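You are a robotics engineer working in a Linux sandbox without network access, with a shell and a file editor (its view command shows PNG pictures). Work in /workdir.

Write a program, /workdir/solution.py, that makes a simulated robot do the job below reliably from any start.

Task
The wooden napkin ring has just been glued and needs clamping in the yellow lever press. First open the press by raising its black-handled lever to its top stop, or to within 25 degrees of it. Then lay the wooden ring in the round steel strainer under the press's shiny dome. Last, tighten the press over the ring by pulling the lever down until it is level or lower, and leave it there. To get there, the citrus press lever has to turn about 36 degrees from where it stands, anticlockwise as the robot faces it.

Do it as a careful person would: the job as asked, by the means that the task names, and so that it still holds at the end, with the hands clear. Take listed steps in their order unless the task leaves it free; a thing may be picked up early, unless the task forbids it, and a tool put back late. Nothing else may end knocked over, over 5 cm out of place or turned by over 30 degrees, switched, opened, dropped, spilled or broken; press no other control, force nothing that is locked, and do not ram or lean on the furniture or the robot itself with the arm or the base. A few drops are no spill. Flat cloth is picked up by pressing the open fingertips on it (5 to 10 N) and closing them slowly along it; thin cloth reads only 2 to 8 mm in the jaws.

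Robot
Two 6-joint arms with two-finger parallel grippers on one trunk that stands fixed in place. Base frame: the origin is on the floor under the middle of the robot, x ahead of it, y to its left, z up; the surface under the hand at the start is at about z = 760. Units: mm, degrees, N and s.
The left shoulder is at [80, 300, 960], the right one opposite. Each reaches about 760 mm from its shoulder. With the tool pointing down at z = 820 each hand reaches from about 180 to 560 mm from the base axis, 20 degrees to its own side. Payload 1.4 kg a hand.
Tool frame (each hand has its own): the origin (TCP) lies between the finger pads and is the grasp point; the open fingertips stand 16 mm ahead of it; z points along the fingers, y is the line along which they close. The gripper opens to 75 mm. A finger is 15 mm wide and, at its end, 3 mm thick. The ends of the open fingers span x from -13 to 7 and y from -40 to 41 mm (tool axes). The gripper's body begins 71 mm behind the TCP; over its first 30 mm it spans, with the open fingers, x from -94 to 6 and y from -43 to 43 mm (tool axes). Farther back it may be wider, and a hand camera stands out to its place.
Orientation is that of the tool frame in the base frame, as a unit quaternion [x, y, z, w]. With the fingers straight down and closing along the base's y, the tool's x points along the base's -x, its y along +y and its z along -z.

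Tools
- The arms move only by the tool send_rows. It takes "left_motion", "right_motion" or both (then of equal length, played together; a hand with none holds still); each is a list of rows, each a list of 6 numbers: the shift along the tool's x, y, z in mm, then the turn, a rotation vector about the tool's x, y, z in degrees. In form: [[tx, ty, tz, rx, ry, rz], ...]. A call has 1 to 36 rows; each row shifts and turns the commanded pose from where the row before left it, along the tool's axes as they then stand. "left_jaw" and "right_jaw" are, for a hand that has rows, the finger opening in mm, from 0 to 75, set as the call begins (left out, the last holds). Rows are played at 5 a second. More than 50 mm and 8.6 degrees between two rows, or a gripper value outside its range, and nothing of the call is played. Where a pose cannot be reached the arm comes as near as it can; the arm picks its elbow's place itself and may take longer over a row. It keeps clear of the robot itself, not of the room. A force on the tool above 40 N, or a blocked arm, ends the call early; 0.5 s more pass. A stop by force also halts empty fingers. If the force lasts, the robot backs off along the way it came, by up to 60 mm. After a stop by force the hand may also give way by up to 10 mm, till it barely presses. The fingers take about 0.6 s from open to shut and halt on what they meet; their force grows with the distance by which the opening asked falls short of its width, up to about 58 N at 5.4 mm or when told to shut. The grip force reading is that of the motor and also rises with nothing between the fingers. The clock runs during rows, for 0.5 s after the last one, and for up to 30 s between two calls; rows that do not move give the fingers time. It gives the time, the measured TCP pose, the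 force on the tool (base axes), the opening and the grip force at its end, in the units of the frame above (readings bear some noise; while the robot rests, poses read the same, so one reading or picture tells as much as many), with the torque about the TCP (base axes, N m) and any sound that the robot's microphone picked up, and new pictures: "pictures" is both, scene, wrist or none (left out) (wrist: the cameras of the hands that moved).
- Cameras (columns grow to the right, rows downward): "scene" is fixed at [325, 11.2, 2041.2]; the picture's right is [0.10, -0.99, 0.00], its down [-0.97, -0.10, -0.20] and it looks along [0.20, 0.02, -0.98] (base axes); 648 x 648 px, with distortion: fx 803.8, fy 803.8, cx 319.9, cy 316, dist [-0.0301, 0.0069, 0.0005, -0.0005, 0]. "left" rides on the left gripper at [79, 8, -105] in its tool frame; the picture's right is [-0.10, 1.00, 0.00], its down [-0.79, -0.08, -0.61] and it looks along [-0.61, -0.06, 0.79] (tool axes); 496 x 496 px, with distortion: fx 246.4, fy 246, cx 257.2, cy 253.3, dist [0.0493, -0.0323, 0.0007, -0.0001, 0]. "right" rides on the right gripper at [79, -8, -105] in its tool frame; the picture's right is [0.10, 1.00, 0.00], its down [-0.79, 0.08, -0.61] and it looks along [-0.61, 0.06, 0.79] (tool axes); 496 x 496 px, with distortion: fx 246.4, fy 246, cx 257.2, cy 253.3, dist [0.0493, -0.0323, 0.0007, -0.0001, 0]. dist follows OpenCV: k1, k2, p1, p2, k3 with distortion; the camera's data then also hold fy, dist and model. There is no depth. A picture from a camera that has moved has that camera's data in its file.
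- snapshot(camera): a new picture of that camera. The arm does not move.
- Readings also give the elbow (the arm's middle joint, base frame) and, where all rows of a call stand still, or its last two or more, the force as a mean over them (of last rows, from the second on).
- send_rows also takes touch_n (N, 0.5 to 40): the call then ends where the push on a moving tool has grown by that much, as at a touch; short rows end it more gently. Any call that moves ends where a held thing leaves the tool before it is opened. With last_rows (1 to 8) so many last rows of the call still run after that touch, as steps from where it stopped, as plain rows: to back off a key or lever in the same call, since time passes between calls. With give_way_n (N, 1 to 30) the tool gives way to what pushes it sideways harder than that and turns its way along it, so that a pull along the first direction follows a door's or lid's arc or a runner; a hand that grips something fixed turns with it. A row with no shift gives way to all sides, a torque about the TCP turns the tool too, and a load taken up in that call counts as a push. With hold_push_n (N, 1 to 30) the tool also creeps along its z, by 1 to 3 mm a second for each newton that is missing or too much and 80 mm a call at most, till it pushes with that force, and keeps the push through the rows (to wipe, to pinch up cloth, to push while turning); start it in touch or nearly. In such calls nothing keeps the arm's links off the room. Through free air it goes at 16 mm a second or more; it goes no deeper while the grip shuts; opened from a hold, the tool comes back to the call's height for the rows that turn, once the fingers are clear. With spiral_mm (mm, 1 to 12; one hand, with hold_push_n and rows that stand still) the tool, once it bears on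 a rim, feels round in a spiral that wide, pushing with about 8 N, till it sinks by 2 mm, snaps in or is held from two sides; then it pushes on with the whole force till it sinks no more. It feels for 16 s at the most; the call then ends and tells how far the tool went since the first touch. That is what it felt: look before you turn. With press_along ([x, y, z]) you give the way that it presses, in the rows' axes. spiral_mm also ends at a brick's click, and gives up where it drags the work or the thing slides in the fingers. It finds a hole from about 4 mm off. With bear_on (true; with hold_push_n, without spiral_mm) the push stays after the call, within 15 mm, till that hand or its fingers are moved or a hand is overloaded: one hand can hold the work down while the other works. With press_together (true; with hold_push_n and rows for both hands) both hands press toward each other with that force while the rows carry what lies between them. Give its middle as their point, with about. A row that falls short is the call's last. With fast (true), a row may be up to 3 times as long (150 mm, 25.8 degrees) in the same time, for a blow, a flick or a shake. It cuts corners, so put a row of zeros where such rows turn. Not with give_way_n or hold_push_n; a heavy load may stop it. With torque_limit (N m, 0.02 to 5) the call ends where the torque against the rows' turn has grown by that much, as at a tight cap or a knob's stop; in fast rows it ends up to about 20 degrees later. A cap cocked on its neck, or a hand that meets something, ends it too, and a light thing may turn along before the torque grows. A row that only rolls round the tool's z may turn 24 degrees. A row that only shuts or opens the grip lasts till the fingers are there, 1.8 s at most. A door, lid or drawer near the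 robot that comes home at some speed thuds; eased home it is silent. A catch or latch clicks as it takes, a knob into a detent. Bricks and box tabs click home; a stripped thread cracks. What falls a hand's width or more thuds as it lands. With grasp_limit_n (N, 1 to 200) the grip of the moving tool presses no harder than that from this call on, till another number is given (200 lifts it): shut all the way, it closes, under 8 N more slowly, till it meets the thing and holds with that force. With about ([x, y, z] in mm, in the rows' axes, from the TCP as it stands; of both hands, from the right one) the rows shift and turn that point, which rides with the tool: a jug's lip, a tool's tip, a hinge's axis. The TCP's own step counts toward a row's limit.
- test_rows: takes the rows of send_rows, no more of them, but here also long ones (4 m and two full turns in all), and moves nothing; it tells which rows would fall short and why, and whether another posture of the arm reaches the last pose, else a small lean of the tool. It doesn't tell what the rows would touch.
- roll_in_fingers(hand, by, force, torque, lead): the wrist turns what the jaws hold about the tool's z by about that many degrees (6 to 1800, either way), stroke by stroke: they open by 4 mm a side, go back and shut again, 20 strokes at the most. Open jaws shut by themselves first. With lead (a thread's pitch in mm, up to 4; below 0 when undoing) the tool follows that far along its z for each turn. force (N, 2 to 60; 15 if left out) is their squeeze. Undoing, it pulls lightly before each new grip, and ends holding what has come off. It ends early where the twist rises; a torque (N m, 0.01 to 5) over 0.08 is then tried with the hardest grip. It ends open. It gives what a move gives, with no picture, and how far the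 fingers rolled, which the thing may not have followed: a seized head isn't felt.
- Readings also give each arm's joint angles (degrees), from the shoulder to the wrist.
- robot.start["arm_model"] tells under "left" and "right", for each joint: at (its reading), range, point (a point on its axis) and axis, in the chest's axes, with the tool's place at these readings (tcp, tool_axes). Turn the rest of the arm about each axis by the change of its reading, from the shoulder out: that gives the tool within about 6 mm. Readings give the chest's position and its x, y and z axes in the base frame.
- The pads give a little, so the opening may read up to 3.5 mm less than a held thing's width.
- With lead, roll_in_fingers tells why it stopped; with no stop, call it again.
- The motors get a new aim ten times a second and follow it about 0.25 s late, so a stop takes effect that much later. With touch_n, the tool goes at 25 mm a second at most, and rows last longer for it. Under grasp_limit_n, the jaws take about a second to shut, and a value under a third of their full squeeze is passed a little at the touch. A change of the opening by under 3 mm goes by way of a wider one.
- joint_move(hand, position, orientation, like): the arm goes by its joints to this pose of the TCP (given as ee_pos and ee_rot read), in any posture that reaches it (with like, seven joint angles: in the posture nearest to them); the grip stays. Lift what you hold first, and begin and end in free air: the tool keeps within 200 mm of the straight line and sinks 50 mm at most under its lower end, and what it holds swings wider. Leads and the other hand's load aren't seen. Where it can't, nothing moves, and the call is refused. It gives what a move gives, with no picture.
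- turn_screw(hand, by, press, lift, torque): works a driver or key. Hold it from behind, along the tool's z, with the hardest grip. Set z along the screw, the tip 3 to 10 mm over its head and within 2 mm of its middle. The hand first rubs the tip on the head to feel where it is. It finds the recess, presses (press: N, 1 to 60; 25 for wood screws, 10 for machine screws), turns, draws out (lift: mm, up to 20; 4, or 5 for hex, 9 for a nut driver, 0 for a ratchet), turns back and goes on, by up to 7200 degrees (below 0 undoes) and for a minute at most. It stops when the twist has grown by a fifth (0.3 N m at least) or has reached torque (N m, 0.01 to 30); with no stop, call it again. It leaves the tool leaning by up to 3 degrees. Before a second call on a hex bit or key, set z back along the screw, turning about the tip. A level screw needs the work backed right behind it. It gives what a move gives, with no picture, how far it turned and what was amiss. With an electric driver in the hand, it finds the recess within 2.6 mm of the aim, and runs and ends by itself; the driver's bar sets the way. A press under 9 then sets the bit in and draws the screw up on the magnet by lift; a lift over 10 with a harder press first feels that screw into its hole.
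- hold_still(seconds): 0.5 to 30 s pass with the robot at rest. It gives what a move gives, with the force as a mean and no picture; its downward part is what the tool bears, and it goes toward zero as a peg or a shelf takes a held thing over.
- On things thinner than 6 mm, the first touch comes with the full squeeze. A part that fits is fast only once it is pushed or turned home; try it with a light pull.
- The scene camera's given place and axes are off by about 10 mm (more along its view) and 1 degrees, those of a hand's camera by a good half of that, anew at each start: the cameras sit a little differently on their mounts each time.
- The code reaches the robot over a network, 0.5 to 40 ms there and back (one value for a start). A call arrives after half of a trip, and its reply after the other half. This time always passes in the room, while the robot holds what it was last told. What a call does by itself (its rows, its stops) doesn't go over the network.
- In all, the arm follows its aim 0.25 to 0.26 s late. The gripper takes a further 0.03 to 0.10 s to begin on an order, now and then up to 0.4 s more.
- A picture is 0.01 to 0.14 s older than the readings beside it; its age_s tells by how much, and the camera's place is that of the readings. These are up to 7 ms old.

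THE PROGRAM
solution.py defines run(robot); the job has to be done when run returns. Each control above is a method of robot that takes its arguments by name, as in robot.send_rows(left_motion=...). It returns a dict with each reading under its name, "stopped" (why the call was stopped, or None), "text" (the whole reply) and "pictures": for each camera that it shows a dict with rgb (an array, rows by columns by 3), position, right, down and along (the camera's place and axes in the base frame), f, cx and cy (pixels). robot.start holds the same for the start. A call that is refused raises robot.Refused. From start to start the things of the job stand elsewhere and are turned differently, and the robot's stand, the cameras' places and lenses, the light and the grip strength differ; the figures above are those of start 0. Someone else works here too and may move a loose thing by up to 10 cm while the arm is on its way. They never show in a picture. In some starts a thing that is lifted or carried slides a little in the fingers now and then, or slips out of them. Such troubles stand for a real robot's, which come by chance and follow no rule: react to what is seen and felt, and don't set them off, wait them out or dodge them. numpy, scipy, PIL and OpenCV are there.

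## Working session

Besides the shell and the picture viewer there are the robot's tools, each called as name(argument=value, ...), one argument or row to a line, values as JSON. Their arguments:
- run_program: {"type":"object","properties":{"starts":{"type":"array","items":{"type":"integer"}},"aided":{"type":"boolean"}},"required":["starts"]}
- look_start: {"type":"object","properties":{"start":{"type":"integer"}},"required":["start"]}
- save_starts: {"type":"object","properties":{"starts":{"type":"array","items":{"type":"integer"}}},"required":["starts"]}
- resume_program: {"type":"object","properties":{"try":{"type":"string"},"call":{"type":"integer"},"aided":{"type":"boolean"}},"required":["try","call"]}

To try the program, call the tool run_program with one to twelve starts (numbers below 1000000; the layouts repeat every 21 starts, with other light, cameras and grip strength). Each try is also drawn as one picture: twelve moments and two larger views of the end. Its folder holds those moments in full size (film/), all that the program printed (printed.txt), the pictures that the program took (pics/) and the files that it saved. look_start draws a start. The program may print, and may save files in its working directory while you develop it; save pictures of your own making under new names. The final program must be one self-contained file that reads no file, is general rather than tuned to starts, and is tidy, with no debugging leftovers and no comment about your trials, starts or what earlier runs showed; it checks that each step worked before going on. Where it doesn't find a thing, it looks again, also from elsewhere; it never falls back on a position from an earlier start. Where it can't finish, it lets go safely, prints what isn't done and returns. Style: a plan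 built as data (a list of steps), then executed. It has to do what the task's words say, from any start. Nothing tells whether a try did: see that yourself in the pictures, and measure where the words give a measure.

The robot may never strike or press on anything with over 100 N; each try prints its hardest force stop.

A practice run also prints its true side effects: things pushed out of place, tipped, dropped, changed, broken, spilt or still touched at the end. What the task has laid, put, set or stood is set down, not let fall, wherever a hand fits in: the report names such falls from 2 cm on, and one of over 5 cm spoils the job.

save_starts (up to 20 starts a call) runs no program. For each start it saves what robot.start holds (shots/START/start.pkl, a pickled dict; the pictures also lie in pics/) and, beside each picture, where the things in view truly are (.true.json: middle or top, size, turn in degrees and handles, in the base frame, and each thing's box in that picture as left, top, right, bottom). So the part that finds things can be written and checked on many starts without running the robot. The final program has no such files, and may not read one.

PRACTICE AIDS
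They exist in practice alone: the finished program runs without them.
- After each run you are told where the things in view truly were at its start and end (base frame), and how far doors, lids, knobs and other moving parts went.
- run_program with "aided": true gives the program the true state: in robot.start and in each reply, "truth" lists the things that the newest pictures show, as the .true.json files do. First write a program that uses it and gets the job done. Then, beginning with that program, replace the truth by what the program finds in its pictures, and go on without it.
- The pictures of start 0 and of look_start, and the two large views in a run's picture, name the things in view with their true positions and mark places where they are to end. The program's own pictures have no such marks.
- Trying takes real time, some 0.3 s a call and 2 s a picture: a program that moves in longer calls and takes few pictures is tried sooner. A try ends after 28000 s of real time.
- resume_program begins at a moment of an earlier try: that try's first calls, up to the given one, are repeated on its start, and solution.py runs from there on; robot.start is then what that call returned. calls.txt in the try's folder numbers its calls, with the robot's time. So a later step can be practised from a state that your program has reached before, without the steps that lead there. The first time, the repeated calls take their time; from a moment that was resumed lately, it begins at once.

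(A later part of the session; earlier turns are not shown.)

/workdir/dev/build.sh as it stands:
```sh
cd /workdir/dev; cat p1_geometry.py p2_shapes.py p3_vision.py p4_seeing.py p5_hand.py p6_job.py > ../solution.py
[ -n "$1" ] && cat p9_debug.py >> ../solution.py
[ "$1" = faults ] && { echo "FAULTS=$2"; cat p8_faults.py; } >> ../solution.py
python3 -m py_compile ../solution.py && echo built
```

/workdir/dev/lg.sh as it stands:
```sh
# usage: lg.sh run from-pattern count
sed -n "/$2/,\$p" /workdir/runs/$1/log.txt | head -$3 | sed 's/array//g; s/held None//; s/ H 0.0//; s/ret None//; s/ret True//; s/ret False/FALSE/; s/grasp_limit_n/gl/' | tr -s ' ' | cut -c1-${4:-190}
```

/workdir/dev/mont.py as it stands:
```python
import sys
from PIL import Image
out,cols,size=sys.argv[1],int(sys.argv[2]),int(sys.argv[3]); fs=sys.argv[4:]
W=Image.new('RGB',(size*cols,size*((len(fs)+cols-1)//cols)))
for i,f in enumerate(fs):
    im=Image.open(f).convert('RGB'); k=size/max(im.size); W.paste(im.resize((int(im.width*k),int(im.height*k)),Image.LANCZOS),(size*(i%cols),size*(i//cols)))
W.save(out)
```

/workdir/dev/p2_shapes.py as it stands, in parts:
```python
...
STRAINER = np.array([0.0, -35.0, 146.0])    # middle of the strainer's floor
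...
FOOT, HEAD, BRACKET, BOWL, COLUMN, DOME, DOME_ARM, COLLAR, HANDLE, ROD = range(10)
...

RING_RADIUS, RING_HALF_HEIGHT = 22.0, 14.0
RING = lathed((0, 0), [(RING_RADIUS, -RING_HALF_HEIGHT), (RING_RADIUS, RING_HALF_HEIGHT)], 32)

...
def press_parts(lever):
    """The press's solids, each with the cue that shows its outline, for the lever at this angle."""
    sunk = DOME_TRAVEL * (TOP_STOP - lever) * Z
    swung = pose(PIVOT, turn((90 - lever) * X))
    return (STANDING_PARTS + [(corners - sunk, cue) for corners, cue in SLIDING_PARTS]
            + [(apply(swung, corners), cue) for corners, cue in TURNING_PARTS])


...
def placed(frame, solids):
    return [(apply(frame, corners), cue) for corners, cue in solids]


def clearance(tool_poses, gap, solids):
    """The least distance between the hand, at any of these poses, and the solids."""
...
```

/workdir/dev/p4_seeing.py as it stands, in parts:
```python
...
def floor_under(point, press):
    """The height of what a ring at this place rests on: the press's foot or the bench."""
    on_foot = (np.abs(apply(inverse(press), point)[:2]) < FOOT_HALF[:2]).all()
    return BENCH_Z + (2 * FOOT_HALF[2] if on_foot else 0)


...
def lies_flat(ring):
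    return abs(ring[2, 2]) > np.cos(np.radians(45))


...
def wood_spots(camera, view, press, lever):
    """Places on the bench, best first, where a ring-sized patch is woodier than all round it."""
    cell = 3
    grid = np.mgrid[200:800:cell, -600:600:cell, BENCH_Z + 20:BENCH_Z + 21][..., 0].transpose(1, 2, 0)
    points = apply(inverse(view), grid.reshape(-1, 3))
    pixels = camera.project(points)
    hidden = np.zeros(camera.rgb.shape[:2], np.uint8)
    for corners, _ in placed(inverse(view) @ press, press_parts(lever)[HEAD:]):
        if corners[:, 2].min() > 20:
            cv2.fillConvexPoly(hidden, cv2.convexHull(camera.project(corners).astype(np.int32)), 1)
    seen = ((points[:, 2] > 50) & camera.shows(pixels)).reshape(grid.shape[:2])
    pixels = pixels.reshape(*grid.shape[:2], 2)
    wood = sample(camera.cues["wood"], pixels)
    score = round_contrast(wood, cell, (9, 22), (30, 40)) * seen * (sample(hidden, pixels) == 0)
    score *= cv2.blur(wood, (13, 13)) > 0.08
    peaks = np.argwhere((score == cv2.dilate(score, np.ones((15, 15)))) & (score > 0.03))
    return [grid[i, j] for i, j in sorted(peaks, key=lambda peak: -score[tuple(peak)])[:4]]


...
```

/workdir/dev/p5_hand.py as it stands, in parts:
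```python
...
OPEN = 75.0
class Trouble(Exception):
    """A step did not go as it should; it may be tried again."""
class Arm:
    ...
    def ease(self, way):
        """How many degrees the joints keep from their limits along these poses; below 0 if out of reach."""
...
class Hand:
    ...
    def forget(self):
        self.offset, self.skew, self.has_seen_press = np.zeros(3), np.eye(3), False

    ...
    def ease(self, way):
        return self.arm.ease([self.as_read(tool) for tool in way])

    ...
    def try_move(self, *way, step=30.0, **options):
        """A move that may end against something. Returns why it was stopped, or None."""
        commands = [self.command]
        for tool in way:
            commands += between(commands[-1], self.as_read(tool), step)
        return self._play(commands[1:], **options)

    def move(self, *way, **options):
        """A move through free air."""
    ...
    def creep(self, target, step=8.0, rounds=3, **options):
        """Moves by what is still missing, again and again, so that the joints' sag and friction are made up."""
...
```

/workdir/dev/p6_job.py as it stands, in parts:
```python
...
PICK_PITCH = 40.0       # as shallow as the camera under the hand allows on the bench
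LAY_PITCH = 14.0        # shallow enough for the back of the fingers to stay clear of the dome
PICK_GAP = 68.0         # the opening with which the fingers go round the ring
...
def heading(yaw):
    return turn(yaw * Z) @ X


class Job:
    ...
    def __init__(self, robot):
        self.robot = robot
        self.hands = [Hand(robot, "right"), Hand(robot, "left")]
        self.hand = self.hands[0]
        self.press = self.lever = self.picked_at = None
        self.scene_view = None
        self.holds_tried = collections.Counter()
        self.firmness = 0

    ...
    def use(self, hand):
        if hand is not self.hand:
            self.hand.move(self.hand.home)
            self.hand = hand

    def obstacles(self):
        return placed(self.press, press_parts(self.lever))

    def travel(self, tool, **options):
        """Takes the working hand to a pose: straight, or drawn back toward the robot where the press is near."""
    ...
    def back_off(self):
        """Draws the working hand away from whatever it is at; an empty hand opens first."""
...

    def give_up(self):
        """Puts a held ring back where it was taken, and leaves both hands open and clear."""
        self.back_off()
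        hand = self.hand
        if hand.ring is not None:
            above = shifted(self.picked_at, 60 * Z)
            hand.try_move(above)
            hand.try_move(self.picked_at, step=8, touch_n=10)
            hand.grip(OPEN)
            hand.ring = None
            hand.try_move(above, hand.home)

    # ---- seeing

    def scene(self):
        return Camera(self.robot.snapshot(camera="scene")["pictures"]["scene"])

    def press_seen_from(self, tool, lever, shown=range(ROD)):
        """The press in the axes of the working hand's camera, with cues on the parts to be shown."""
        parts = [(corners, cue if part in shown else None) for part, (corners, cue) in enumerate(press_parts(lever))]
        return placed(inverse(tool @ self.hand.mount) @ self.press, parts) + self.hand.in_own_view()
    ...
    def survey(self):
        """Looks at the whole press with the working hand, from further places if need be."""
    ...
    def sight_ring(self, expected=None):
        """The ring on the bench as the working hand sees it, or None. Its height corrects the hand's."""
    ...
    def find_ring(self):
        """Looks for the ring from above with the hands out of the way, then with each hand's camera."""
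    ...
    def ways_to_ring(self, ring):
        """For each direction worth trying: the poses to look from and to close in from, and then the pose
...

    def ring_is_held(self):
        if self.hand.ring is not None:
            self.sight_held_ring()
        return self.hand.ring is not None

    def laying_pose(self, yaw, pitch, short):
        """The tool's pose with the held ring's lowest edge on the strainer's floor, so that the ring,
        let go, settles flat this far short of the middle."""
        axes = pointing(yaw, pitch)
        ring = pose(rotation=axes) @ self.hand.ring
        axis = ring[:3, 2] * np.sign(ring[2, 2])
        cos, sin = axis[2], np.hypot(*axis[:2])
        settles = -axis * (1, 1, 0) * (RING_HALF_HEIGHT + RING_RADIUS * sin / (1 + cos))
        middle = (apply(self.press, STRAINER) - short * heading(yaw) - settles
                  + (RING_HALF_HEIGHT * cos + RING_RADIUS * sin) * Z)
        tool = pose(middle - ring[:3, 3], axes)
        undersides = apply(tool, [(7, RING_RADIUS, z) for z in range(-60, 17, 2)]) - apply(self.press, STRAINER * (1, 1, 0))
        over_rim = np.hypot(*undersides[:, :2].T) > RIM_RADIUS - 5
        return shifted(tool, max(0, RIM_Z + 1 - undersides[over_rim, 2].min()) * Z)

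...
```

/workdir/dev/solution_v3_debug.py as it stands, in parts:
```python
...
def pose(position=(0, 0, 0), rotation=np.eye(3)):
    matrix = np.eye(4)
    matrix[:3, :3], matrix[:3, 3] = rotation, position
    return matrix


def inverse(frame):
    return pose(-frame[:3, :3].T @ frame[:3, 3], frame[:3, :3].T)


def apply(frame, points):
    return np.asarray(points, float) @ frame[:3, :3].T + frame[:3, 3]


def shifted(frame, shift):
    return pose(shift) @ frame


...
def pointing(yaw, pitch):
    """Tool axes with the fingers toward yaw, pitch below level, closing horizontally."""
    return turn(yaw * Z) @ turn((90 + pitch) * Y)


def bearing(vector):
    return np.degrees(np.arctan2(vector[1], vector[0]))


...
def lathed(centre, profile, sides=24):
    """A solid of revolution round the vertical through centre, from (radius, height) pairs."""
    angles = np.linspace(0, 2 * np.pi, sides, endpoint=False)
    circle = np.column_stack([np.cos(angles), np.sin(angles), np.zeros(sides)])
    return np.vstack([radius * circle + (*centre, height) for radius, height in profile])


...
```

```bash
cd /workdir/dev; for s in 2 9; do cat ../runs/017_start$s/printed.txt | tail -n +5 | head -12;  bash lg.sh 017_start$s DROP 32 170 | grep -v back_off | tail -n +7; done; sed -n '/def ways_to_ring/,/def pick_ring/p' ../runs/017_start2/solution.py
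```

```text
DROP S
trouble with 'lay the ring in the strainer': the right hand was stopped: dropped on purpose
not yet: lay the ring in the strainer
trouble with 'pick up the ring': no hand can get at the ring
not yet: pick up the ring
trouble with 'pick up the ring': no hand can get at the ring
not yet: pick up the ring
trouble with 'pick up the ring': no hand can get at the ring
not yet: pick up the ring
trouble with 'pick up the ring': no hand can get at the ring
not yet: pick up the ring
trouble with 'pick up the ring': no hand can get at the ring
56 find_ring r t96.9 n 14 [ 260.9 -425.2 1029.7] lag [-2.3 -0.6 3.8] 0.4 F [-0.9 1.7 -0.1] gap 75.1 el 123.0 {'right_jaw': 75.0} 
61 find_ring r t101.3 n 1 [ 251.6 -422.4 1024.1] lag [ 1.6 -2.4 4.1] 1.0 F [ 0.5 -1.1 0.5] gap 75.1 el 124.0 {'right_jaw': 75.0} 
66 find_ring r t105.7 n 1 [ 251.6 -422.3 1024. ] lag [ 1.6 -2.3 4. ] 1.0 F [ 0.4 -1.1 1.5] gap 75.1 el 124.1 {'right_jaw': 75.0} 
71 find_ring r t110.2 n 1 [ 251.5 -422.2 1023.8] lag [ 1.5 -2.2 3.8] 1.0 F [ 1.2 -1.5 0.7] gap 75.1 el 124.1 {'right_jaw': 75.0} 
76 find_ring r t115.0 n 1 [ 251.4 -422.1 1023.6] lag [ 1.4 -2.1 3.6] 0.8 F [ 0.1 -0.7 0.7] gap 75.1 el 124.1 {'right_jaw': 75.0} 
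81 find_ring r t119.6 n 1 [ 251. -422.4 1023.2] lag [ 1. -2.4 3.2] 0.8 F [-0.3 -1.2 0.7] gap 75.1 el 124.2 {'right_jaw': 75.0} 
DROP P
trouble with 'lay the ring in the strainer': the right hand was stopped: dropped on purpose
not yet: lay the ring in the strainer
trouble with 'pick up the ring': the hand was stopped at the ring: stopped in row 5 (right hand): the arm was blocked (forearm on something outside); the commanded pose is now the measured one
not yet: pick up the ring
done: pick up the ring
trouble with 'lay the ring in the strainer': there is no way into the strainer
not yet: lay the ring in the strainer
done: pick up the ring
trouble with 'lay the ring in the strainer': there is no way into the strainer
not yet: lay the ring in the strainer
done: pick up the ring
56 find_ring r t94.4 n 13 [ 250.1 -417.4 1032.4] lag [-1.4 0.8 16.7] 2.7 F [2.3 0.3 4.2] gap 75.0 el 120.9 {'right_jaw': 75.0} 
58 pick_ring r t98.3 n 14 [372.2 -54.2 898.3] lag [ -4.6 -11.1 6.1] 2.7 F [-9.4 -8.7 -1.8] gap 75.0 el 62.6 {'right_jaw': 75.0} 
59 sight_ring r t99.0 n 1 [371.9 -54.2 898.7] lag [ -4.9 -11.1 6.5] 2.7 F [-6.3 -6.9 0. ] gap 75.0 el 62.5 
 > 9 sight_ring right sup 1.0 n 3 off [-1.5 -1.8 5.1] skew [-1.8 -0.9 0.5] lever 84.7 ret (([-142.6, -148.9, 22. ]), ([0.8, 0.6, 0. ])) 
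61 pick_ring r t100.2 n 2 [374.2 -51.8 853. ] lag [-3.1 -7.5 16.1] 1.5 F [-2.7 -1.8 4.4] gap 75.0 el 70.8 {'right_jaw': 75.0} ['the right forearm leant on something, up t
62 pick_ring r t101.0 n 1 [371.3 -53.4 831.8] lag [-6. -9.1 -5.1] 2.8 F [ 1.7 -0.6 1.7] gap 75.0 el 72.6 {'right_jaw': 75.0} ['the right forearm leant on something, up to
63 sight_ring r t101.7 n 1 [371.4 -53.4 831.4] lag [-5.9 -9.1 -5.5] 2.8 F [-1.8 -4.1 1.7] gap 75.0 el 72.6 ['the right forearm leant on something, up to 5 N']
 > 10 sight_ring right sup 1.0 n 3 off [-1.5 -1.8 3.6] skew [-1.8 -0.9 0.5] lever 84.7 ret (([-144.5, -147.4, 22. ]), ([0.8, 0.6, 0. ])) 
65 close_on_ring r t103.9 n 5 [370.6 -54.1 797.5] lag [-10.7 -20.5 -1.4] 5.9 F [-0.9 -0.5 0.2] gap 68.0 el 75.7 {'touch_n': 22, 'right_jaw': 68.0} ['the right forearm lea
70 find_ring r t112.8 n 1 [ 249.3 -419.5 1013.6] lag [-0.7 0.5 -6.4] 0.2 F [ 0.8 2.6 -3.3] gap 75.0 el 126.6 {'right_jaw': 75.0} ['stops so far: 1']
72 survey r t116.8 n 13 [ 398. -99.4 1138.5] lag [-0.1 -4.2 -1.5] 1.1 F [-4.5 -1.2 -5.4] gap 75.0 el 73.4 ['stops so far: 1']
73 sight_press r t117.5 n 1 [ 398.1 -98.4 1139. ] lag [ 0. -3.2 -1. ] 1.2 F [-3.6 -1.7 -2.9] gap 75.0 el 73.1 ['stops so far: 1']
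 > 11 sight_press right sup 0.87 n 2 H 0.94 off [ 2. -7.5 -0.7] skew [-2.4 -1.6 0.2] lever -4.3 
75 pick_ring r t120.4 n 9 [377.1 -37.7 899.6] lag [ 1. -0.4 2.6] 0.9 F [-6.4 -7.2 -2.6] gap 75.0 el 59.9 {'right_jaw': 75.0} ['stops so far: 1']
76 sight_ring r t121.1 n 1 [377.2 -37.5 899.6] lag [ 1.1 -0.2 2.6] 1.0 F [-3.3 -5. -0.7] gap 75.0 el 59.9 ['stops so far: 1']
 > 12 sight_ring right sup 1.0 n 3 off [ 2. -7.5 4.3] skew [-2.4 -1.6 0.2] lever -4.3 ret (([-141.6, -153.9, 22. ]), ([0.8, 0.6, 0. ])) 
78 pick_ring r t122.5 n 2 [379.4 -39. 842.7] lag [1.7 4.3 5. ] 1.4 F [-4.4 -4.7 2.1] gap 75.0 el 70.1 {'right_jaw': 75.0} ['stops so far: 1']
79 sight_ring r t123.2 n 1 [379.7 -39.1 842.7] lag [2. 4.2 5. ] 1.3 F [-1.1 -0.8 1.4] gap 75.0 el 70.1 ['stops so far: 1']
 > 13 sight_ring right sup 1.0 n 3 off [ 2. -7.5 2.8] skew [-2.4 -1.6 0.2] lever -4.3 ret (([-142.3, -155.5, 22. ]), ([0.8, 0.6, 0. ])) 
81 close_on_ring r t125.8 n 7 [378.1 -42.3 800. ] lag [ 3.1 6.8 10.8] 2.0 F [-5.7 -4.9 3.6] gap 67.8 el 74.7 {'touch_n': 22, 'right_jaw': 68.0} ['the right forearm leant 
    def ways_to_ring(self, ring):
        """For each direction worth trying: the poses to look from, to close in from and to grip at."""
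        middle = ring[:3, 3]
        if lies_flat(ring):
            side = bearing(self.press[:3, 0])
            for yaw in side + np.array([35, 45, 25, 55, 10, 70, 0, 85, -15, -30]):
                ahead = heading(yaw)
                grip = pose(middle - 4 * ahead + 11 * Z, pointing(yaw, PICK_PITCH))
                yield pose(middle - 75 * ahead + 110 * Z, pointing(yaw, 55)), shifted(grip, 35 * Z - 40 * ahead), grip
        else:
            axis = (bearing(ring[:3, 2]) + 90) % 180 - 90
            for pitch, yaw, askew in itertools.product((90, 75, 62), (axis, axis - 180 * np.sign(axis)), (0, 12, -12)):
                grip = pose(middle + 5 * Z, pointing(yaw + askew, pitch))
                yield grip @ pose(-110 * Z), grip @ pose(-55 * Z), grip

    def choose_way_to_ring(self, ring):
        choices = []
        for hand in self.hands:
            for rank, way in enumerate(self.ways_to_ring(ring)):
                room = clearance(way, PICK_GAP, self.obstacles())
                if room > 2 and hand.ease(way) >= 0:
                    choices.append((min(room, 18) - 0.3 * rank, hand, way))
            if choices:
                return max(choices, key=lambda choice: choice[0])[1:]
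        raise Trouble("no hand can get at the ring")

    def pick_ring(self):
```

```bash
cd /workdir/dev && python3 mont.py /workdir/m.png 3 400 ../runs/018_start2/fit09.jpg ../runs/018_start2/fit12.jpg ../runs/018_start2/fit14.jpg
```

```text
(no output)
```

View /workdir/m.png

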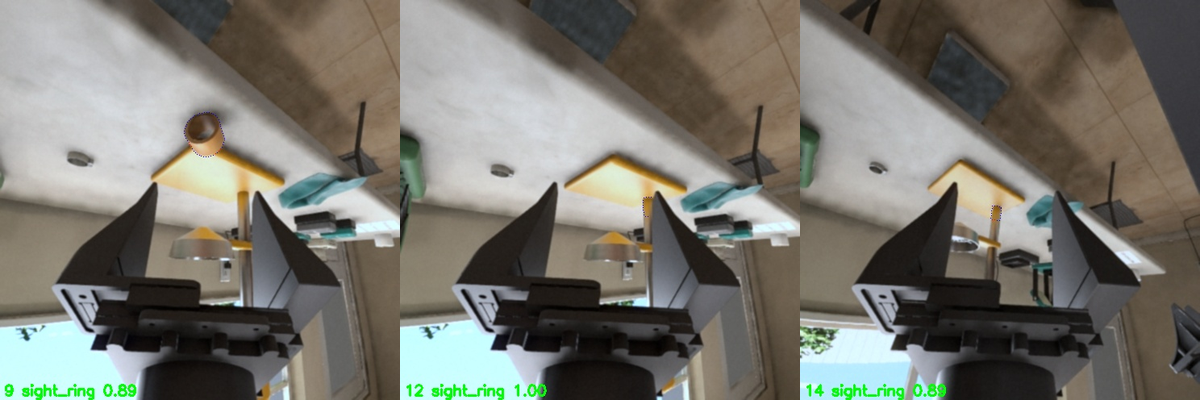

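```bash
cd /workdir/dev && python3 - <<'EOF'
import re
s=open('p6_job.py').read()
a=s.index('    def ways_to_ring(self, ring):'); b=s.index('    def ring_is_held(self):')
new='''    def ways_to_ring(self, ring):
        """For each direction worth trying: the poses to look from, to close in from and to grip at.
        A ring on its side is taken along its axis."""
        yaws = bearing(self.press[:3, 0]) + np.array([35, 45, 25, 55, 10, 70, 0, 85, -15, -30])
        if not lies_flat(ring):
            yaws = bearing(ring[:3, 2]) + np.array([0, 180, 10, 190, -10, 170, 20, 200, -20, 160])
        middle = np.r_[ring[:2, 3], floor_under(ring[:3, 3], self.press) + GRIP_HEIGHT]
        for yaw in yaws:
            ahead = heading(yaw)
            grip = pose(middle - 4 * ahead, pointing(yaw, PICK_PITCH))
            yield pose(middle - 75 * ahead + 100 * Z, pointing(yaw, 55)), shifted(grip, 35 * Z - 40 * ahead), grip

    def choose_way_to_ring(self, ring):
        choices = []
        for hand in self.hands:
            for rank, way in enumerate(self.ways_to_ring(ring)):
                room = min(clearance(way[:1], OPEN, self.obstacles()), clearance(way[1:], PICK_GAP, self.obstacles()))
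                if room > 2 and hand.ease(way) >= 0:
                    choices.append((min(room, 18) - 0.3 * rank, hand, way))
            if choices:
                return max(choices, key=lambda choice: choice[0])[1:]
        raise Trouble("no hand can get at the ring")

    def pick_ring(self):
        """Closes in on the ring, looking from afar and from near, and follows it if it has been moved."""
        if self.hand.ring is not None:
            return
        ring = self.find_ring()
        hand, _ = self.choose_way_to_ring(ring)
        self.use(hand)
        if not hand.has_seen_press:
            self.survey()
        near = False
        for _ in range(10):
            chosen, way = self.choose_way_to_ring(ring)
            if chosen is not hand:
                break
            hand.move(way[1] if near else way[0], jaw=OPEN)
            before, ring = ring, self.sight_ring(ring[:3, 3])
            if ring is None:
                break
            if np.linalg.norm(ring[:3, 3] - before[:3, 3]) > 20 or lies_flat(ring) != lies_flat(before):
                hand.move(way[0])
                near = False
            elif near:
                self.close_on_ring(ring, way)
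                if not lies_flat(ring):
                    self.put_ring_back()
                return
            else:
                near = True
        raise Trouble("the ring is not where it was seen")

    def close_on_ring(self, ring, planned):
        hand = self.hand
        grip = min((way[2] for way in self.ways_to_ring(ring)),
                   key=lambda tool: np.linalg.norm(tool[:3, :3] - planned[2][:3, :3]))
        stopped = (hand.creep(shifted(grip, 10 * Z), rounds=2, jaw=PICK_GAP, touch_n=22)
                   or hand.creep(grip, step=5, rounds=2, touch_n=22))
        if stopped:
            raise Trouble(f"the hand was stopped at the ring: {stopped}")
        hand.grip(0)
        if not -5 < hand.gap - 2 * RING_RADIUS < (5 if lies_flat(ring) else 10):
            raise Trouble("the fingers missed the ring")
        self.free_places.append(np.r_[ring[:2, 3], floor_under(ring[:3, 3], self.press)])
        hand.ring = inverse(hand.tool) @ ring
        hand.ring[1, 3] = 0
        hand.move(shifted(hand.tool, 40 * Z), step=12)

    def setting_down(self, place, yaw, pitch):
        """The tool's pose with the held ring's lowest edge down, so that the ring, let go, settles flat on this place."""
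        axes = pointing(yaw, pitch)
        ring = pose(rotation=axes) @ self.hand.ring
        axis = ring[:3, 2] * np.sign(ring[2, 2])
        cos, sin = axis[2], np.hypot(*axis[:2])
        settles = -axis * (1, 1, 0) * (RING_HALF_HEIGHT + RING_RADIUS * sin / (1 + cos))
        return pose(place - settles + (RING_HALF_HEIGHT * cos + RING_RADIUS * sin) * Z - ring[:3, 3], axes)

    def put_ring_back(self):
        """Sets the held ring down flat at a place that it was taken from."""
        hand, choices = self.hand, []
        pitch = PICK_PITCH if lies_flat(pose(rotation=pointing(0, PICK_PITCH)) @ hand.ring) else TIPPING_PITCH
        for place, yaw in itertools.product(self.free_places, range(-80, 81, 20)):
            down = self.setting_down(place, yaw, pitch)
            way = [shifted(down, 60 * Z), down]
            if hand.ease(way) >= 0:
                choices.append((min(clearance(way, OPEN, self.obstacles()), 40) - 0.05 * abs(yaw), way))
        room, (above, down) = max(choices, key=lambda choice: choice[0], default=(0, (None, None)))
        if room <= 0:
            raise Trouble("there is no room to set the ring down")
        self.travel(above, step=20)
        hand.creep(down, step=5, touch_n=22)
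        hand.grip(PICK_GAP)
        hand.ring = None
        hand.move(above, step=15)

'''
s=s[:a]+new+s[b:]
a=s.index('    def laying_pose(self'); b=s.index('        undersides = apply(tool')
s=s[:a]+'''    def laying_pose(self, yaw, pitch, short):
        """The tool's pose that sets the ring down this far short of the strainer's middle, the fingers clear of the rim."""
        tool = self.setting_down(apply(self.press, STRAINER) - short * heading(yaw), yaw, pitch)
'''+s[b:]
a=s.index('    def give_up(self):'); b=s.index('    # ---- seeing')
s=s[:a]+'''    def give_up(self):
        """Puts a held ring back on the bench, and leaves both hands open and clear."""
        self.back_off()
        if self.hand.ring is not None:
            self.put_ring_back()
            self.back_off()

'''+s[b:]
s=s.replace("self.press = self.lever = self.picked_at = None\n        self.scene_view = None\n","self.press = self.lever = self.scene_view = None\n        self.free_places = []   # where the ring has lain\n")
s=s.replace('''LAY_PITCH = 14.0 ''','''TIPPING_PITCH = 86.0    # steep enough to tip a ring that was taken on its side over onto its face
GRIP_HEIGHT = 25.0      # the TCP's height over what the ring rests on
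LAY_PITCH = 14.0 ''')
open('p6_job.py','w').write(s)

s=open('p4_seeing.py').read()
s=s.replace('''    for corners, _ in placed(inverse(view) @ press, press_parts(lever)[HEAD:]):''','''    for corners, _ in placed(inverse(view) @ press, press_parts(lever)[HEAD:] + [(ROUND_COLUMN, None)]):''')
open('p4_seeing.py','w').write(s)
s=open('p2_shapes.py').read()
s=s.replace('''
RING_RADIUS, RING_HALF_HEIGHT''','''ROUND_COLUMN = lathed((0, 75), [(45, 18), (45, 340)], 12)   # no ring is sought here: the column mirrors the foot like wood

RING_RADIUS, RING_HALF_HEIGHT''',1)
open('p2_shapes.py','w').write(s)
EOF
grep -n "picked_at\|ROUND_COLUMN" p*.py; sed -n 1,30p t16.py
```

```text
p2_shapes.py:24:ROUND_COLUMN = lathed((0, 75), [(45, 18), (45, 340)], 12)   # no ring is sought here: the column mirrors the foot like wood
p4_seeing.py:86:    for corners, _ in placed(inverse(view) @ press, press_parts(lever)[HEAD:] + [(ROUND_COLUMN, None)]):
for f in ('p1_geometry','p2_shapes','p3_vision','p4_seeing','p5_hand','p6_job','dv'): exec(open(f+'.py').read())
class R: pass
print(truth(0)['axial fan'],truth(0)['hose clamp'])
for s in (int(sys.argv[1]),):
    r=R(); r.start=pickle.load(open(f'../shots/{s}/start.pkl','rb')); T=truth(s)
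    j=Job(r); j.press=pose((*T['citrus press']['centre'][:2],760)); j.lever=85.3
    print(s,j.press[:2,3],'rows: x rel. press; columns: y rel. press from -20 by -30; flat yaw | on side (count of 6 directions)')
    for dx in range(80,-201,-40):
        a=b=''
        for dy in range(-60,-361,-50):
            p=j.press[:3,3]+(dx,dy,0); rings=resting_rings(p,floor_under(p,j.press))
            try: h,w=j.choose_way_to_ring(rings[0]); a+=f'{h.side[0]}{round(bearing(w[2][:3,2])):<4d}'
            except Trouble: a+=' .   '
            n=0
            for g in rings[1::3]:
                try: j.choose_way_to_ring(g); n+=1
                except Trouble: pass
            b+=f'{n} '
        print(f'{dx:5d}',a,'|',b)
```

```bash
cd /workdir/dev && python3 - <<'EOF'
s=open('p6_job.py').read()
a=s.index('    def put_ring_back(self):'); b=s.index('    def ring_is_held(self):')
s=s[:a]+'''    def put_ring_down(self, tool):
        hand, above = self.hand, shifted(tool, 60 * Z)
        hand.try_move(above, step=20)
        hand.creep(tool, step=5, touch_n=22)
        hand.grip(PICK_GAP)
        hand.ring = None
        hand.try_move(above, step=15)

    def tip_ring_flat(self):
        """Sets a ring that was taken on its side down on its face, at a place where it has lain."""
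        hand = self.hand
        choices = [(0, shifted(hand.tool, -40 * Z))]
        for place, yaw in itertools.product(self.free_places, range(-80, 81, 20)):
            down = self.setting_down(place, yaw, TIPPING_PITCH)
            way = [shifted(down, 60 * Z), down]
            if hand.ease(way) >= 0:
                choices.append((min(clearance(way, OPEN, self.obstacles()), 40) - 0.05 * abs(yaw), down))
        _, down = max(choices, key=lambda choice: choice[0])
        self.travel(shifted(down, 60 * Z), step=20)
        self.put_ring_down(down)

'''+s[b:]
s=s.replace('''                    self.put_ring_back()
                return''','''                    self.tip_ring_flat()
                return''')
a=s.index('    def give_up(self):'); b=s.index('    # ---- seeing')
s=s[:a]+'''    def give_up(self):
        """Puts a held ring back where it was taken, and leaves both hands open and clear."""
        self.back_off()
        if self.hand.ring is not None:
            self.hand.forget()
            self.put_ring_down(self.picked_at)
            self.back_off()

'''+s[b:]
s=s.replace("        hand.ring = inverse(hand.tool) @ ring\n","        self.picked_at, hand.ring = hand.reading, inverse(hand.tool) @ ring\n")
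s=s.replace("self.press = self.lever = self.scene_view = None","self.press = self.lever = self.scene_view = self.picked_at = None")
open('p6_job.py','w').write(s)
EOF
bash build.sh faults "{489:'S',527:'S',392:'S',342:'S',481:'E'}"
```

```text
built
```

run_program(
  starts=[0,2,18,9],
  aided=true,
)

```text
start 0: the program ran to its end; ended at 237 s after 155 calls; force stops 0; side effects: none; picture: runs/019_start0/film.png
truly, at the start (base frame, mm): citrus press lever middle [597.0, 24.0, 1202.0], turned to 46.3 degrees (shut 0.0, open 100.0); napkin ring middle [489.0, -201.0, 774.0], turned 70.0 degrees; shop towel middle [457.0, 273.0, 769.0], its own corners [[499.0, 294.0, 761.0], [517.0, 375.0, 762.0], [345.0, 301.0, 748.0], [394.0, 182.0, 762.0]], 60% lying open; gray battery pack middle [550.0, 500.0, 789.0], turned -95.0 degrees; citrus press middle [557.0, 50.0, 952.0], turned 0.0 degrees; hose clamp middle [657.0, -177.0, 766.0], turned 90.0 degrees; press cup middle [557.0, 44.0, 1001.0], slid to 51.0 (shut 0.0, open 110.0); fan rotor middle [720.0, -370.0, 935.0], turned to 0.0 degrees (shut 0.0, open 360.0); axial fan middle [720.0, -380.0, 930.0], turned -180.0 degrees; teal battery pack middle [540.0, 650.0, 789.0], turned -95.0 degrees; axial fan dial middle [720.0, -380.0, 1109.0], turned to 0.0 degrees (shut 0.0, open 90.0)
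truly, at the end (base frame, mm): citrus press lever middle [597.0, -5.0, 1116.0], turned to 87.3 degrees (shut 0.0, open 100.0); napkin ring middle [556.0, 4.0, 920.0], turned 81.0 degrees; press strainer top [557.0, 15.0, 906.0], turned 0.0 degrees; shop towel middle [457.0, 273.0, 769.0], its own corners [[499.0, 294.0, 761.0], [517.0, 375.0, 762.0], [345.0, 301.0, 748.0], [394.0, 182.0, 762.0]], 60% lying open; gray battery pack middle [550.0, 500.0, 789.0], turned -95.0 degrees
truly, parts that move: citrus press lever turns from 0 (shut) to 100 (open) degrees: 46.3 at the start, 1.1 to 87.4 on the way, 87.3 at the end; press cup slides from 0 (shut) to 110 (open) mm: 51 at the start, 1.2 to 96.2 on the way, 96.1 at the end; fan rotor turns from 0 (shut) to 360 (open) degrees: 0 at the start, 0 to 0 on the way, 0 at the end; axial fan dial turns from 0 (shut) to 90 (open) degrees: 0 at the start, 0 to 0 on the way, 0 at the end
done: move the hands out of the way
done: find the press
done: raise the lever to its top stop
done: pick up the ring
DROP S
trouble with 'lay the ring in the strainer': the right hand was stopped: dropped on purpose
not yet: lay the ring in the strainer
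not yet: pick up the ring
not yet: pick up the ring
done: pick up the ring
done: lay the ring in the strainer
done: pull the lever down to level or lower
done: move the hands clear

start 2: the program ran to its end; ended at 277 s after 183 calls; force stops 0; side effects: none; picture: runs/019_start2/film.png
truly, at the start (base frame, mm): citrus press lever middle [622.0, -26.0, 1202.0], turned to 46.3 degrees (shut 0.0, open 100.0); napkin ring middle [527.0, -280.0, 774.0], turned -149.0 degrees; press strainer top [582.0, -35.0, 906.0], turned 0.0 degrees; shop towel middle [507.0, 223.0, 769.0], its own corners [[549.0, 244.0, 761.0], [567.0, 325.0, 762.0], [395.0, 251.0, 748.0], [444.0, 132.0, 762.0]], 60% lying open; gray battery pack middle [600.0, 450.0, 789.0], turned -95.0 degrees; hose clamp middle [682.0, -227.0, 766.0], turned 90.0 degrees; citrus press middle [582.0, 0.0, 952.0], turned 0.0 degrees; press cup middle [582.0, -6.0, 1001.0], slid to 51.0 (shut 0.0, open 110.0); teal battery pack middle [590.0, 600.0, 789.0], turned -95.0 degrees; fan rotor middle [770.0, -420.0, 935.0], turned to 0.0 degrees (shut 0.0, open 360.0); axial fan middle [770.0, -430.0, 930.0], turned -180.0 degrees
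truly, at the end (base frame, mm): citrus press lever middle [622.0, -55.0, 1116.0], turned to 87.4 degrees (shut 0.0, open 100.0); napkin ring middle [583.0, -53.0, 920.0], turned -98.0 degrees; press strainer top [582.0, -35.0, 906.0], turned 0.0 degrees; shop towel middle [507.0, 223.0, 769.0], its own corners [[549.0, 244.0, 761.0], [567.0, 325.0, 762.0], [395.0, 251.0, 748.0], [444.0, 132.0, 762.0]], 60% lying open
truly, parts that move: citrus press lever turns from 0 (shut) to 100 (open) degrees: 46.3 at the start, -0 to 87.4 on the way, 87.4 at the end; press cup slides from 0 (shut) to 110 (open) mm: 51 at the start, -0 to 96.2 on the way, 96.1 at the end; fan rotor turns from 0 (shut) to 360 (open) degrees: 0 at the start, 0 to 0 on the way, 0 at the end; axial fan dial turns from 0 (shut) to 90 (open) degrees: 0 at the start, 0 to 0 on the way, 0 at the end
done: move the hands out of the way
done: find the press
done: raise the lever to its top stop
done: pick up the ring
DROP S
trouble with 'lay the ring in the strainer': the right hand was stopped: dropped on purpose
not yet: lay the ring in the strainer
not yet: pick up the ring
not yet: pick up the ring
not yet: pick up the ring
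not yet: pick up the ring
done: pick up the ring
done: lay the ring in the strainer
done: pull the lever down to level or lower
done: move the hands clear

start 18: the program ran to its end; ended at 188 s after 124 calls; force stops 0; side effects: none; picture: runs/019_start18/film.png
truly, at the start (base frame, mm): citrus press lever middle [499.0, -76.0, 1202.0], turned to 46.3 degrees (shut 0.0, open 100.0); napkin ring middle [392.0, -287.0, 774.0], turned -172.0 degrees; shop towel middle [457.0, 173.0, 769.0], its own corners [[499.0, 194.0, 761.0], [517.0, 275.0, 762.0], [345.0, 201.0, 748.0], [394.0, 82.0, 762.0]], 60% lying open; hose clamp middle [559.0, -277.0, 766.0], turned 90.0 degrees; gray battery pack middle [550.0, 400.0, 789.0], turned -95.0 degrees; citrus press middle [459.0, -50.0, 952.0], turned 0.0 degrees; press cup middle [459.0, -56.0, 1001.0], slid to 51.0 (shut 0.0, open 110.0); teal battery pack middle [540.0, 550.0, 789.0], turned -95.0 degrees; fan rotor middle [720.0, -470.0, 935.0], turned to 0.0 degrees (shut 0.0, open 360.0); axial fan middle [720.0, -480.0, 930.0], turned -180.0 degrees; axial fan dial middle [720.0, -480.0, 1109.0], turned to 0.0 degrees (shut 0.0, open 90.0)
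truly, at the end (base frame, mm): citrus press lever middle [499.0, -105.0, 1116.0], turned to 87.4 degrees (shut 0.0, open 100.0); napkin ring middle [462.0, -96.0, 920.0], turned 125.0 degrees; press strainer top [459.0, -85.0, 906.0], turned 0.0 degrees; gray battery pack middle [550.0, 400.0, 789.0], turned -95.0 degrees; teal battery pack middle [540.0, 550.0, 789.0], turned -95.0 degrees; shop towel middle [457.0, 173.0, 769.0], its own corners [[499.0, 194.0, 761.0], [517.0, 275.0, 762.0], [345.0, 201.0, 748.0], [394.0, 82.0, 762.0]], 60% lying open; press cup middle [459.0, -56.0, 956.0], slid to 96.1 (shut 0.0, open 110.0); hose clamp middle [559.0, -277.0, 766.0], turned 90.0 degrees
truly, parts that move: citrus press lever turns from 0 (shut) to 100 (open) degrees: 46.3 at the start, -0 to 87.5 on the way, 87.4 at the end; press cup slides from 0 (shut) to 110 (open) mm: 51 at the start, -0 to 96.2 on the way, 96.1 at the end; fan rotor turns from 0 (shut) to 360 (open) degrees: 0 at the start, 0 to 0 on the way, 0 at the end; axial fan dial turns from 0 (shut) to 90 (open) degrees: 0 at the start, 0 to 0 on the way, 0 at the end
done: move the hands out of the way
done: find the press
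done: raise the lever to its top stop
done: pick up the ring
DROP S
trouble with 'lay the ring in the strainer': the right hand was stopped: dropped on purpose
not yet: lay the ring in the strainer
done: pick up the ring
done: lay the ring in the strainer
done: pull the lever down to level or lower
done: move the hands clear

start 9: the program ran to its end; ended at 156 s after 104 calls; force stops 0; side effects: napkin ring n0 on the floor; napkin ring n0 was dropped, not set down; picture: runs/019_start9/film.png
truly, at the start (base frame, mm): citrus press lever middle [547.0, 74.0, 1202.0], turned to 46.3 degrees (shut 0.0, open 100.0); napkin ring middle [342.0, -59.0, 774.0], turned 82.0 degrees; press strainer top [507.0, 65.0, 906.0], turned 0.0 degrees; shop towel middle [407.0, 323.0, 769.0], its own corners [[449.0, 344.0, 761.0], [467.0, 425.0, 762.0], [295.0, 351.0, 748.0], [344.0, 232.0, 762.0]], 60% lying open; citrus press middle [507.0, 100.0, 952.0], turned 0.0 degrees; press cup middle [507.0, 94.0, 1001.0], slid to 51.0 (shut 0.0, open 110.0); axial fan middle [670.0, -330.0, 930.0], turned -180.0 degrees; gray battery pack middle [500.0, 550.0, 789.0], turned -95.0 degrees; hose clamp middle [607.0, -127.0, 766.0], turned 90.0 degrees; axial fan dial middle [670.0, -330.0, 1109.0], turned to 0.0 degrees (shut 0.0, open 90.0); teal battery pack middle [490.0, 700.0, 789.0], turned -95.0 degrees
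truly, at the end (base frame, mm): citrus press lever middle [547.0, 107.0, 1230.0], turned to 27.5 degrees (shut 0.0, open 100.0); napkin ring middle [367.0, 19.0, 20.0], turned -59.0 degrees; press strainer top [508.0, 65.0, 906.0], turned 0.0 degrees; shop towel middle [407.0, 323.0, 769.0], its own corners [[449.0, 344.0, 761.0], [467.0, 425.0, 762.0], [295.0, 351.0, 748.0], [344.0, 232.0, 762.0]], 60% lying open; gray battery pack middle [500.0, 550.0, 789.0], turned -95.0 degrees; press cup middle [508.0, 95.0, 1022.0], slid to 30.3 (shut 0.0, open 110.0); citrus press middle [508.0, 100.0, 952.0], turned 0.0 degrees; axial fan dial middle [670.0, -330.0, 1109.0], turned to 0.0 degrees (shut 0.0, open 90.0); teal battery pack middle [490.0, 700.0, 789.0], turned -95.0 degrees; fan rotor middle [670.0, -320.0, 935.0], turned to 0.0 degrees (shut 0.0, open 360.0); axial fan middle [670.0, -330.0, 930.0], turned -180.0 degrees
truly, parts that move: citrus press lever turns from 0 (shut) to 100 (open) degrees: 46.3 at the start, -0 to 46.3 on the way, 27.5 at the end; press cup slides from 0 (shut) to 110 (open) mm: 51 at the start, -0 to 51 on the way, 30.3 at the end; axial fan dial turns from 0 (shut) to 90 (open) degrees: 0 at the start, 0 to 0 on the way, 0 at the end; fan rotor turns from 0 (shut) to 360 (open) degrees: 0 at the start, 0 to 0 on the way, 0 at the end
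done: move the hands out of the way
done: find the press
done: raise the lever to its top stop
done: pick up the ring
DROP S
trouble with 'lay the ring in the strainer': the right hand was stopped: dropped on purpose
not yet: lay the ring in the strainer
trouble with 'pick up the ring': the ring is not where it was seen
not yet: pick up the ring
trouble with 'pick up the ring': the ring is not where it was seen
not yet: pick up the ring
trouble with 'pick up the ring': no hand can get at the ring
not yet: pick up the ring
trouble with 'pick up the ring': no hand can get at the ring
not yet: pick up the ring
trouble with 'pick up the ring': no hand can get at the ring
not yet: pick up the ring
trouble with 'pick up the ring': no hand can get at the ring
not yet: pick up the ring
not done: pick up the ring; lay the ring in the strainer; pull the lever down to level or lower; move the hands clear
```

```bash
cd /workdir/dev && grep -n "^  >\|heard\|leant\|stopped" ../runs/019_start9/log.txt | tail -n +8 | sed 's/array//g' | tr -s ' ' | cut -c1-220 | head -24; echo; grep "^  >\|heard\|leant\|stopped\|put_ring_down\|close_on.*gl" ../runs/019_start2/log.txt | sed -n '/DROP/,$p' | sed 's/array//g; s/skew.*ret//' | tr -s ' ' | cut -c1-170 | head -34
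```

```text
45: > 6 sight_ring right sup 0.96 n 21 H 0.0 off [-1. -0.1 2.2] skew [-1.7 -0.8 0.4] lever 85.7 ret (([-162.1, -156.1, 14. ]), ([0., 0., 1.])) held None
53: > 7 sight_held_ring right sup 0.89 n 3 H 0.0 off [-1. -0.1 2.2] skew [-1.7 -0.8 0.4] lever 85.7 ret None held (([7. , 0.3, 6. ]), 40.1)
54: > DROP S [299.6, -87.2, 874.8] 0.3
60: > 8 sight_press right sup 0.92 n 2 H 0.5 off [ 0.1 -2. 4.4] skew [-1.9 -0.8 0.3] lever 86.1 ret True held None
62: > in strainer -0.0
66: > 9 sight_ring right sup 0.47 n 105 H 0.0 off [ 0.1 -2. 4.4] skew [-1.9 -0.8 0.3] lever 86.1 ret None held None
73: > 10 sight_press right sup 0.93 n 2 H 0.33 off [-0.3 -1.5 4.8] skew [-1.8 -0.6 0.3] lever 86.4 ret True held None
76: > 11 sight_ring right sup 0.81 n 84 H 0.0 off [-0.3 -1.5 1.7] skew [-1.8 -0.6 0.3] lever 86.4 ret (([-281.7, 347.4, 14. ]), ([ 0., -0., 1.])) held None

 > DROP S [478.1, -319.8, 872.1] 0.0
 > 8 sight_press right sup 0.74 n 2 H 0.0 off [-12.6 4.5 -5.4] True held None
 > in strainer 0.0
 > 9 sight_ring right sup 0.91 n 21 H 0.0 off [-12.6 4.5 -2.6] (([ -22.1, -177.5, 22. ]), ([0.9, 0.4, 0. ])) held None
 > 10 sight_ring right sup 0.82 n 21 H 0.0 off [-12.6 4.5 -4.4] (([ -23.3, -178.6, 22. ]), ([0.9, 0.4, 0. ])) held None
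70 put_ring_down r t118.4 n 1 [ 514.9 -277.4 860.5] lag [0.6 2.3 6.3] 1.3 F [-6.6 -0.1 -0.9] gap 40.2 el 63.0 
71 put_ring_down r t121.7 n 14 [ 516.3 -279.3 798.6] lag [ 2.7 2.8 10.8] 1.2 F [ 1.2 -0.2 -0.2] gap 40.2 el 67.5 {'touch_n': 22} 
72 put_ring_down r t122.4 n 1 [ 514.6 -279.9 792.7] lag [3. 2.6 9.3] 1.1 F [5.2 0.6 0.6] gap 40.2 el 68.8 {'touch_n': 22} 
73 put_ring_down r t123.1 n 1 [ 513.3 -279.9 791.6] lag [2.1 2.5 6.7] 0.8 F [1.5 0.3 0.6] gap 40.2 el 69.0 {'touch_n': 22} 
74 put_ring_down r t124.4 n 3 [ 512.8 -280. 791.4] lag [1.6 2.4 6.5] 0.8 F [-3.2 0. 0.3] gap 68.3 el 69.0 {'grasp_limit_n': 25, 'right_jaw': 68.0} 
75 put_ring_down r t125.9 n 5 [ 512.2 -279. 851. ] lag [-2.1 0.7 -3.2] 1.0 F [-5.4 -0.8 -1.1] gap 68.3 el 61.5 
 > 11 sight_press right sup 0.8 n 2 H 0.0 off [-12.5 4.3 -5.3] True held None
 > 12 sight_ring right sup 1.0 n 21 H 0.0 off [-12.5 4.3 -2.1] (([ -81.1, -267.7, 22. ]), ([ 1. , -0.3, 0. ])) held None
 > 13 sight_ring right sup 0.91 n 21 H 0.0 off [-12.5 4.3 -4.6] (([ -82.1, -267.8, 22. ]), ([ 0.9, -0.3, 0. ])) held None
98 put_ring_down r t159.0 n 1 [ 519.2 -278.3 861.4] lag [2.4 1.2 7.5] 1.3 F [-7.3 0.3 0. ] gap 40.2 el 60.9 
99 put_ring_down r t162.3 n 14 [ 519.3 -277.8 797. ] lag [ 4.9 2.8 10.5] 1.6 F [0.9 0.1 1.6] gap 40.2 el 66.8 {'touch_n': 22} 
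100 put_ring_down r t163.1 n 1 [ 516.3 -278.7 792.2] lag [4.4 3.6 8.8] 1.1 F [2.9 0.4 0.5] gap 40.2 el 67.1 {'touch_n': 22} 
101 put_ring_down r t163.8 n 1 [ 514.3 -280.4 788.4] lag [1.9 2.6 3.3] 0.3 F [ 1.2 1.5 -0.1] gap 40.2 el 68.0 {'touch_n': 22} 
102 put_ring_down r t165.1 n 3 [ 514.1 -280.1 788.3] lag [1.7 2.9 3.2] 0.3 F [-1.3 0. -1.5] gap 68.3 el 68.0 {'grasp_limit_n': 25, 'right_jaw': 68.0} 
103 put_ring_down r t166.6 n 5 [ 514.8 -278. 848.2] lag [-2. 1.5 -5.7] 1.0 F [-1.9 -0.4 -2. ] gap 68.3 el 60.3 
 > 14 sight_press right sup 0.83 n 2 H 0.0 off [-12.9 4.3 -5.8] True held None
 > 15 sight_ring right sup 0.85 n 21 H 0.0 off [-12.9 4.3 8.9] (([ -39.3, -300. , 14. ]), ([0., 0., 1.])) held None
 > 16 sight_ring right sup 0.94 n 21 H 0.0 off [-12.9 4.3 -0.9] (([ -46.5, -298.4, 14. ]), ([-0., 0., 1.])) held None
 > 17 sight_held_ring right sup 0.94 n 3 H 0.0 off [-12.9 4.3 -0.9] None held (([ 5.4, -0. , 3.6]), 41.6)
 > 18 sight_held_ring right sup 0.84 n 3 H 0.0 off [-12.9 4.3 -0.9] None held (([6.4, 0.1, 2.8]), 41.2)
 > 19 sight_press right sup 0.93 n 2 H 0.0 off [-11.3 7.9 -6.2] True held (([6.4, 0.1, 2.8]), 41.2)
 > 20 sight_held_ring right sup 0.9 n 3 H 0.0 off [-11.3 7.9 -6.2] None held (([4.5, 0.9, 5.3]), 42.4)
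 > 21 sight_held_ring right sup 0.87 n 3 H 0.0 off [-11.3 7.9 -6.2] None held (([4.1, 0.8, 5.7]), 42.1)
 > 22 sight_press right sup 0.83 n 2 H 0.0 off [-12.8 3.2 -5.3] True held None
 > in strainer 0.86
 > hold ('left', (-22, 15, 200), 17)
 > 23 sight_press left sup 0.72 n 2 H 0.0 off [-18. 14.4 -3.3] True held None
 > hold ('left', (-30, 23, 200), 13)
 > 24 sight_handle left sup 0.91 n 9 H 0.91 off [-11.4 -0.7 -3.9] True held None
```

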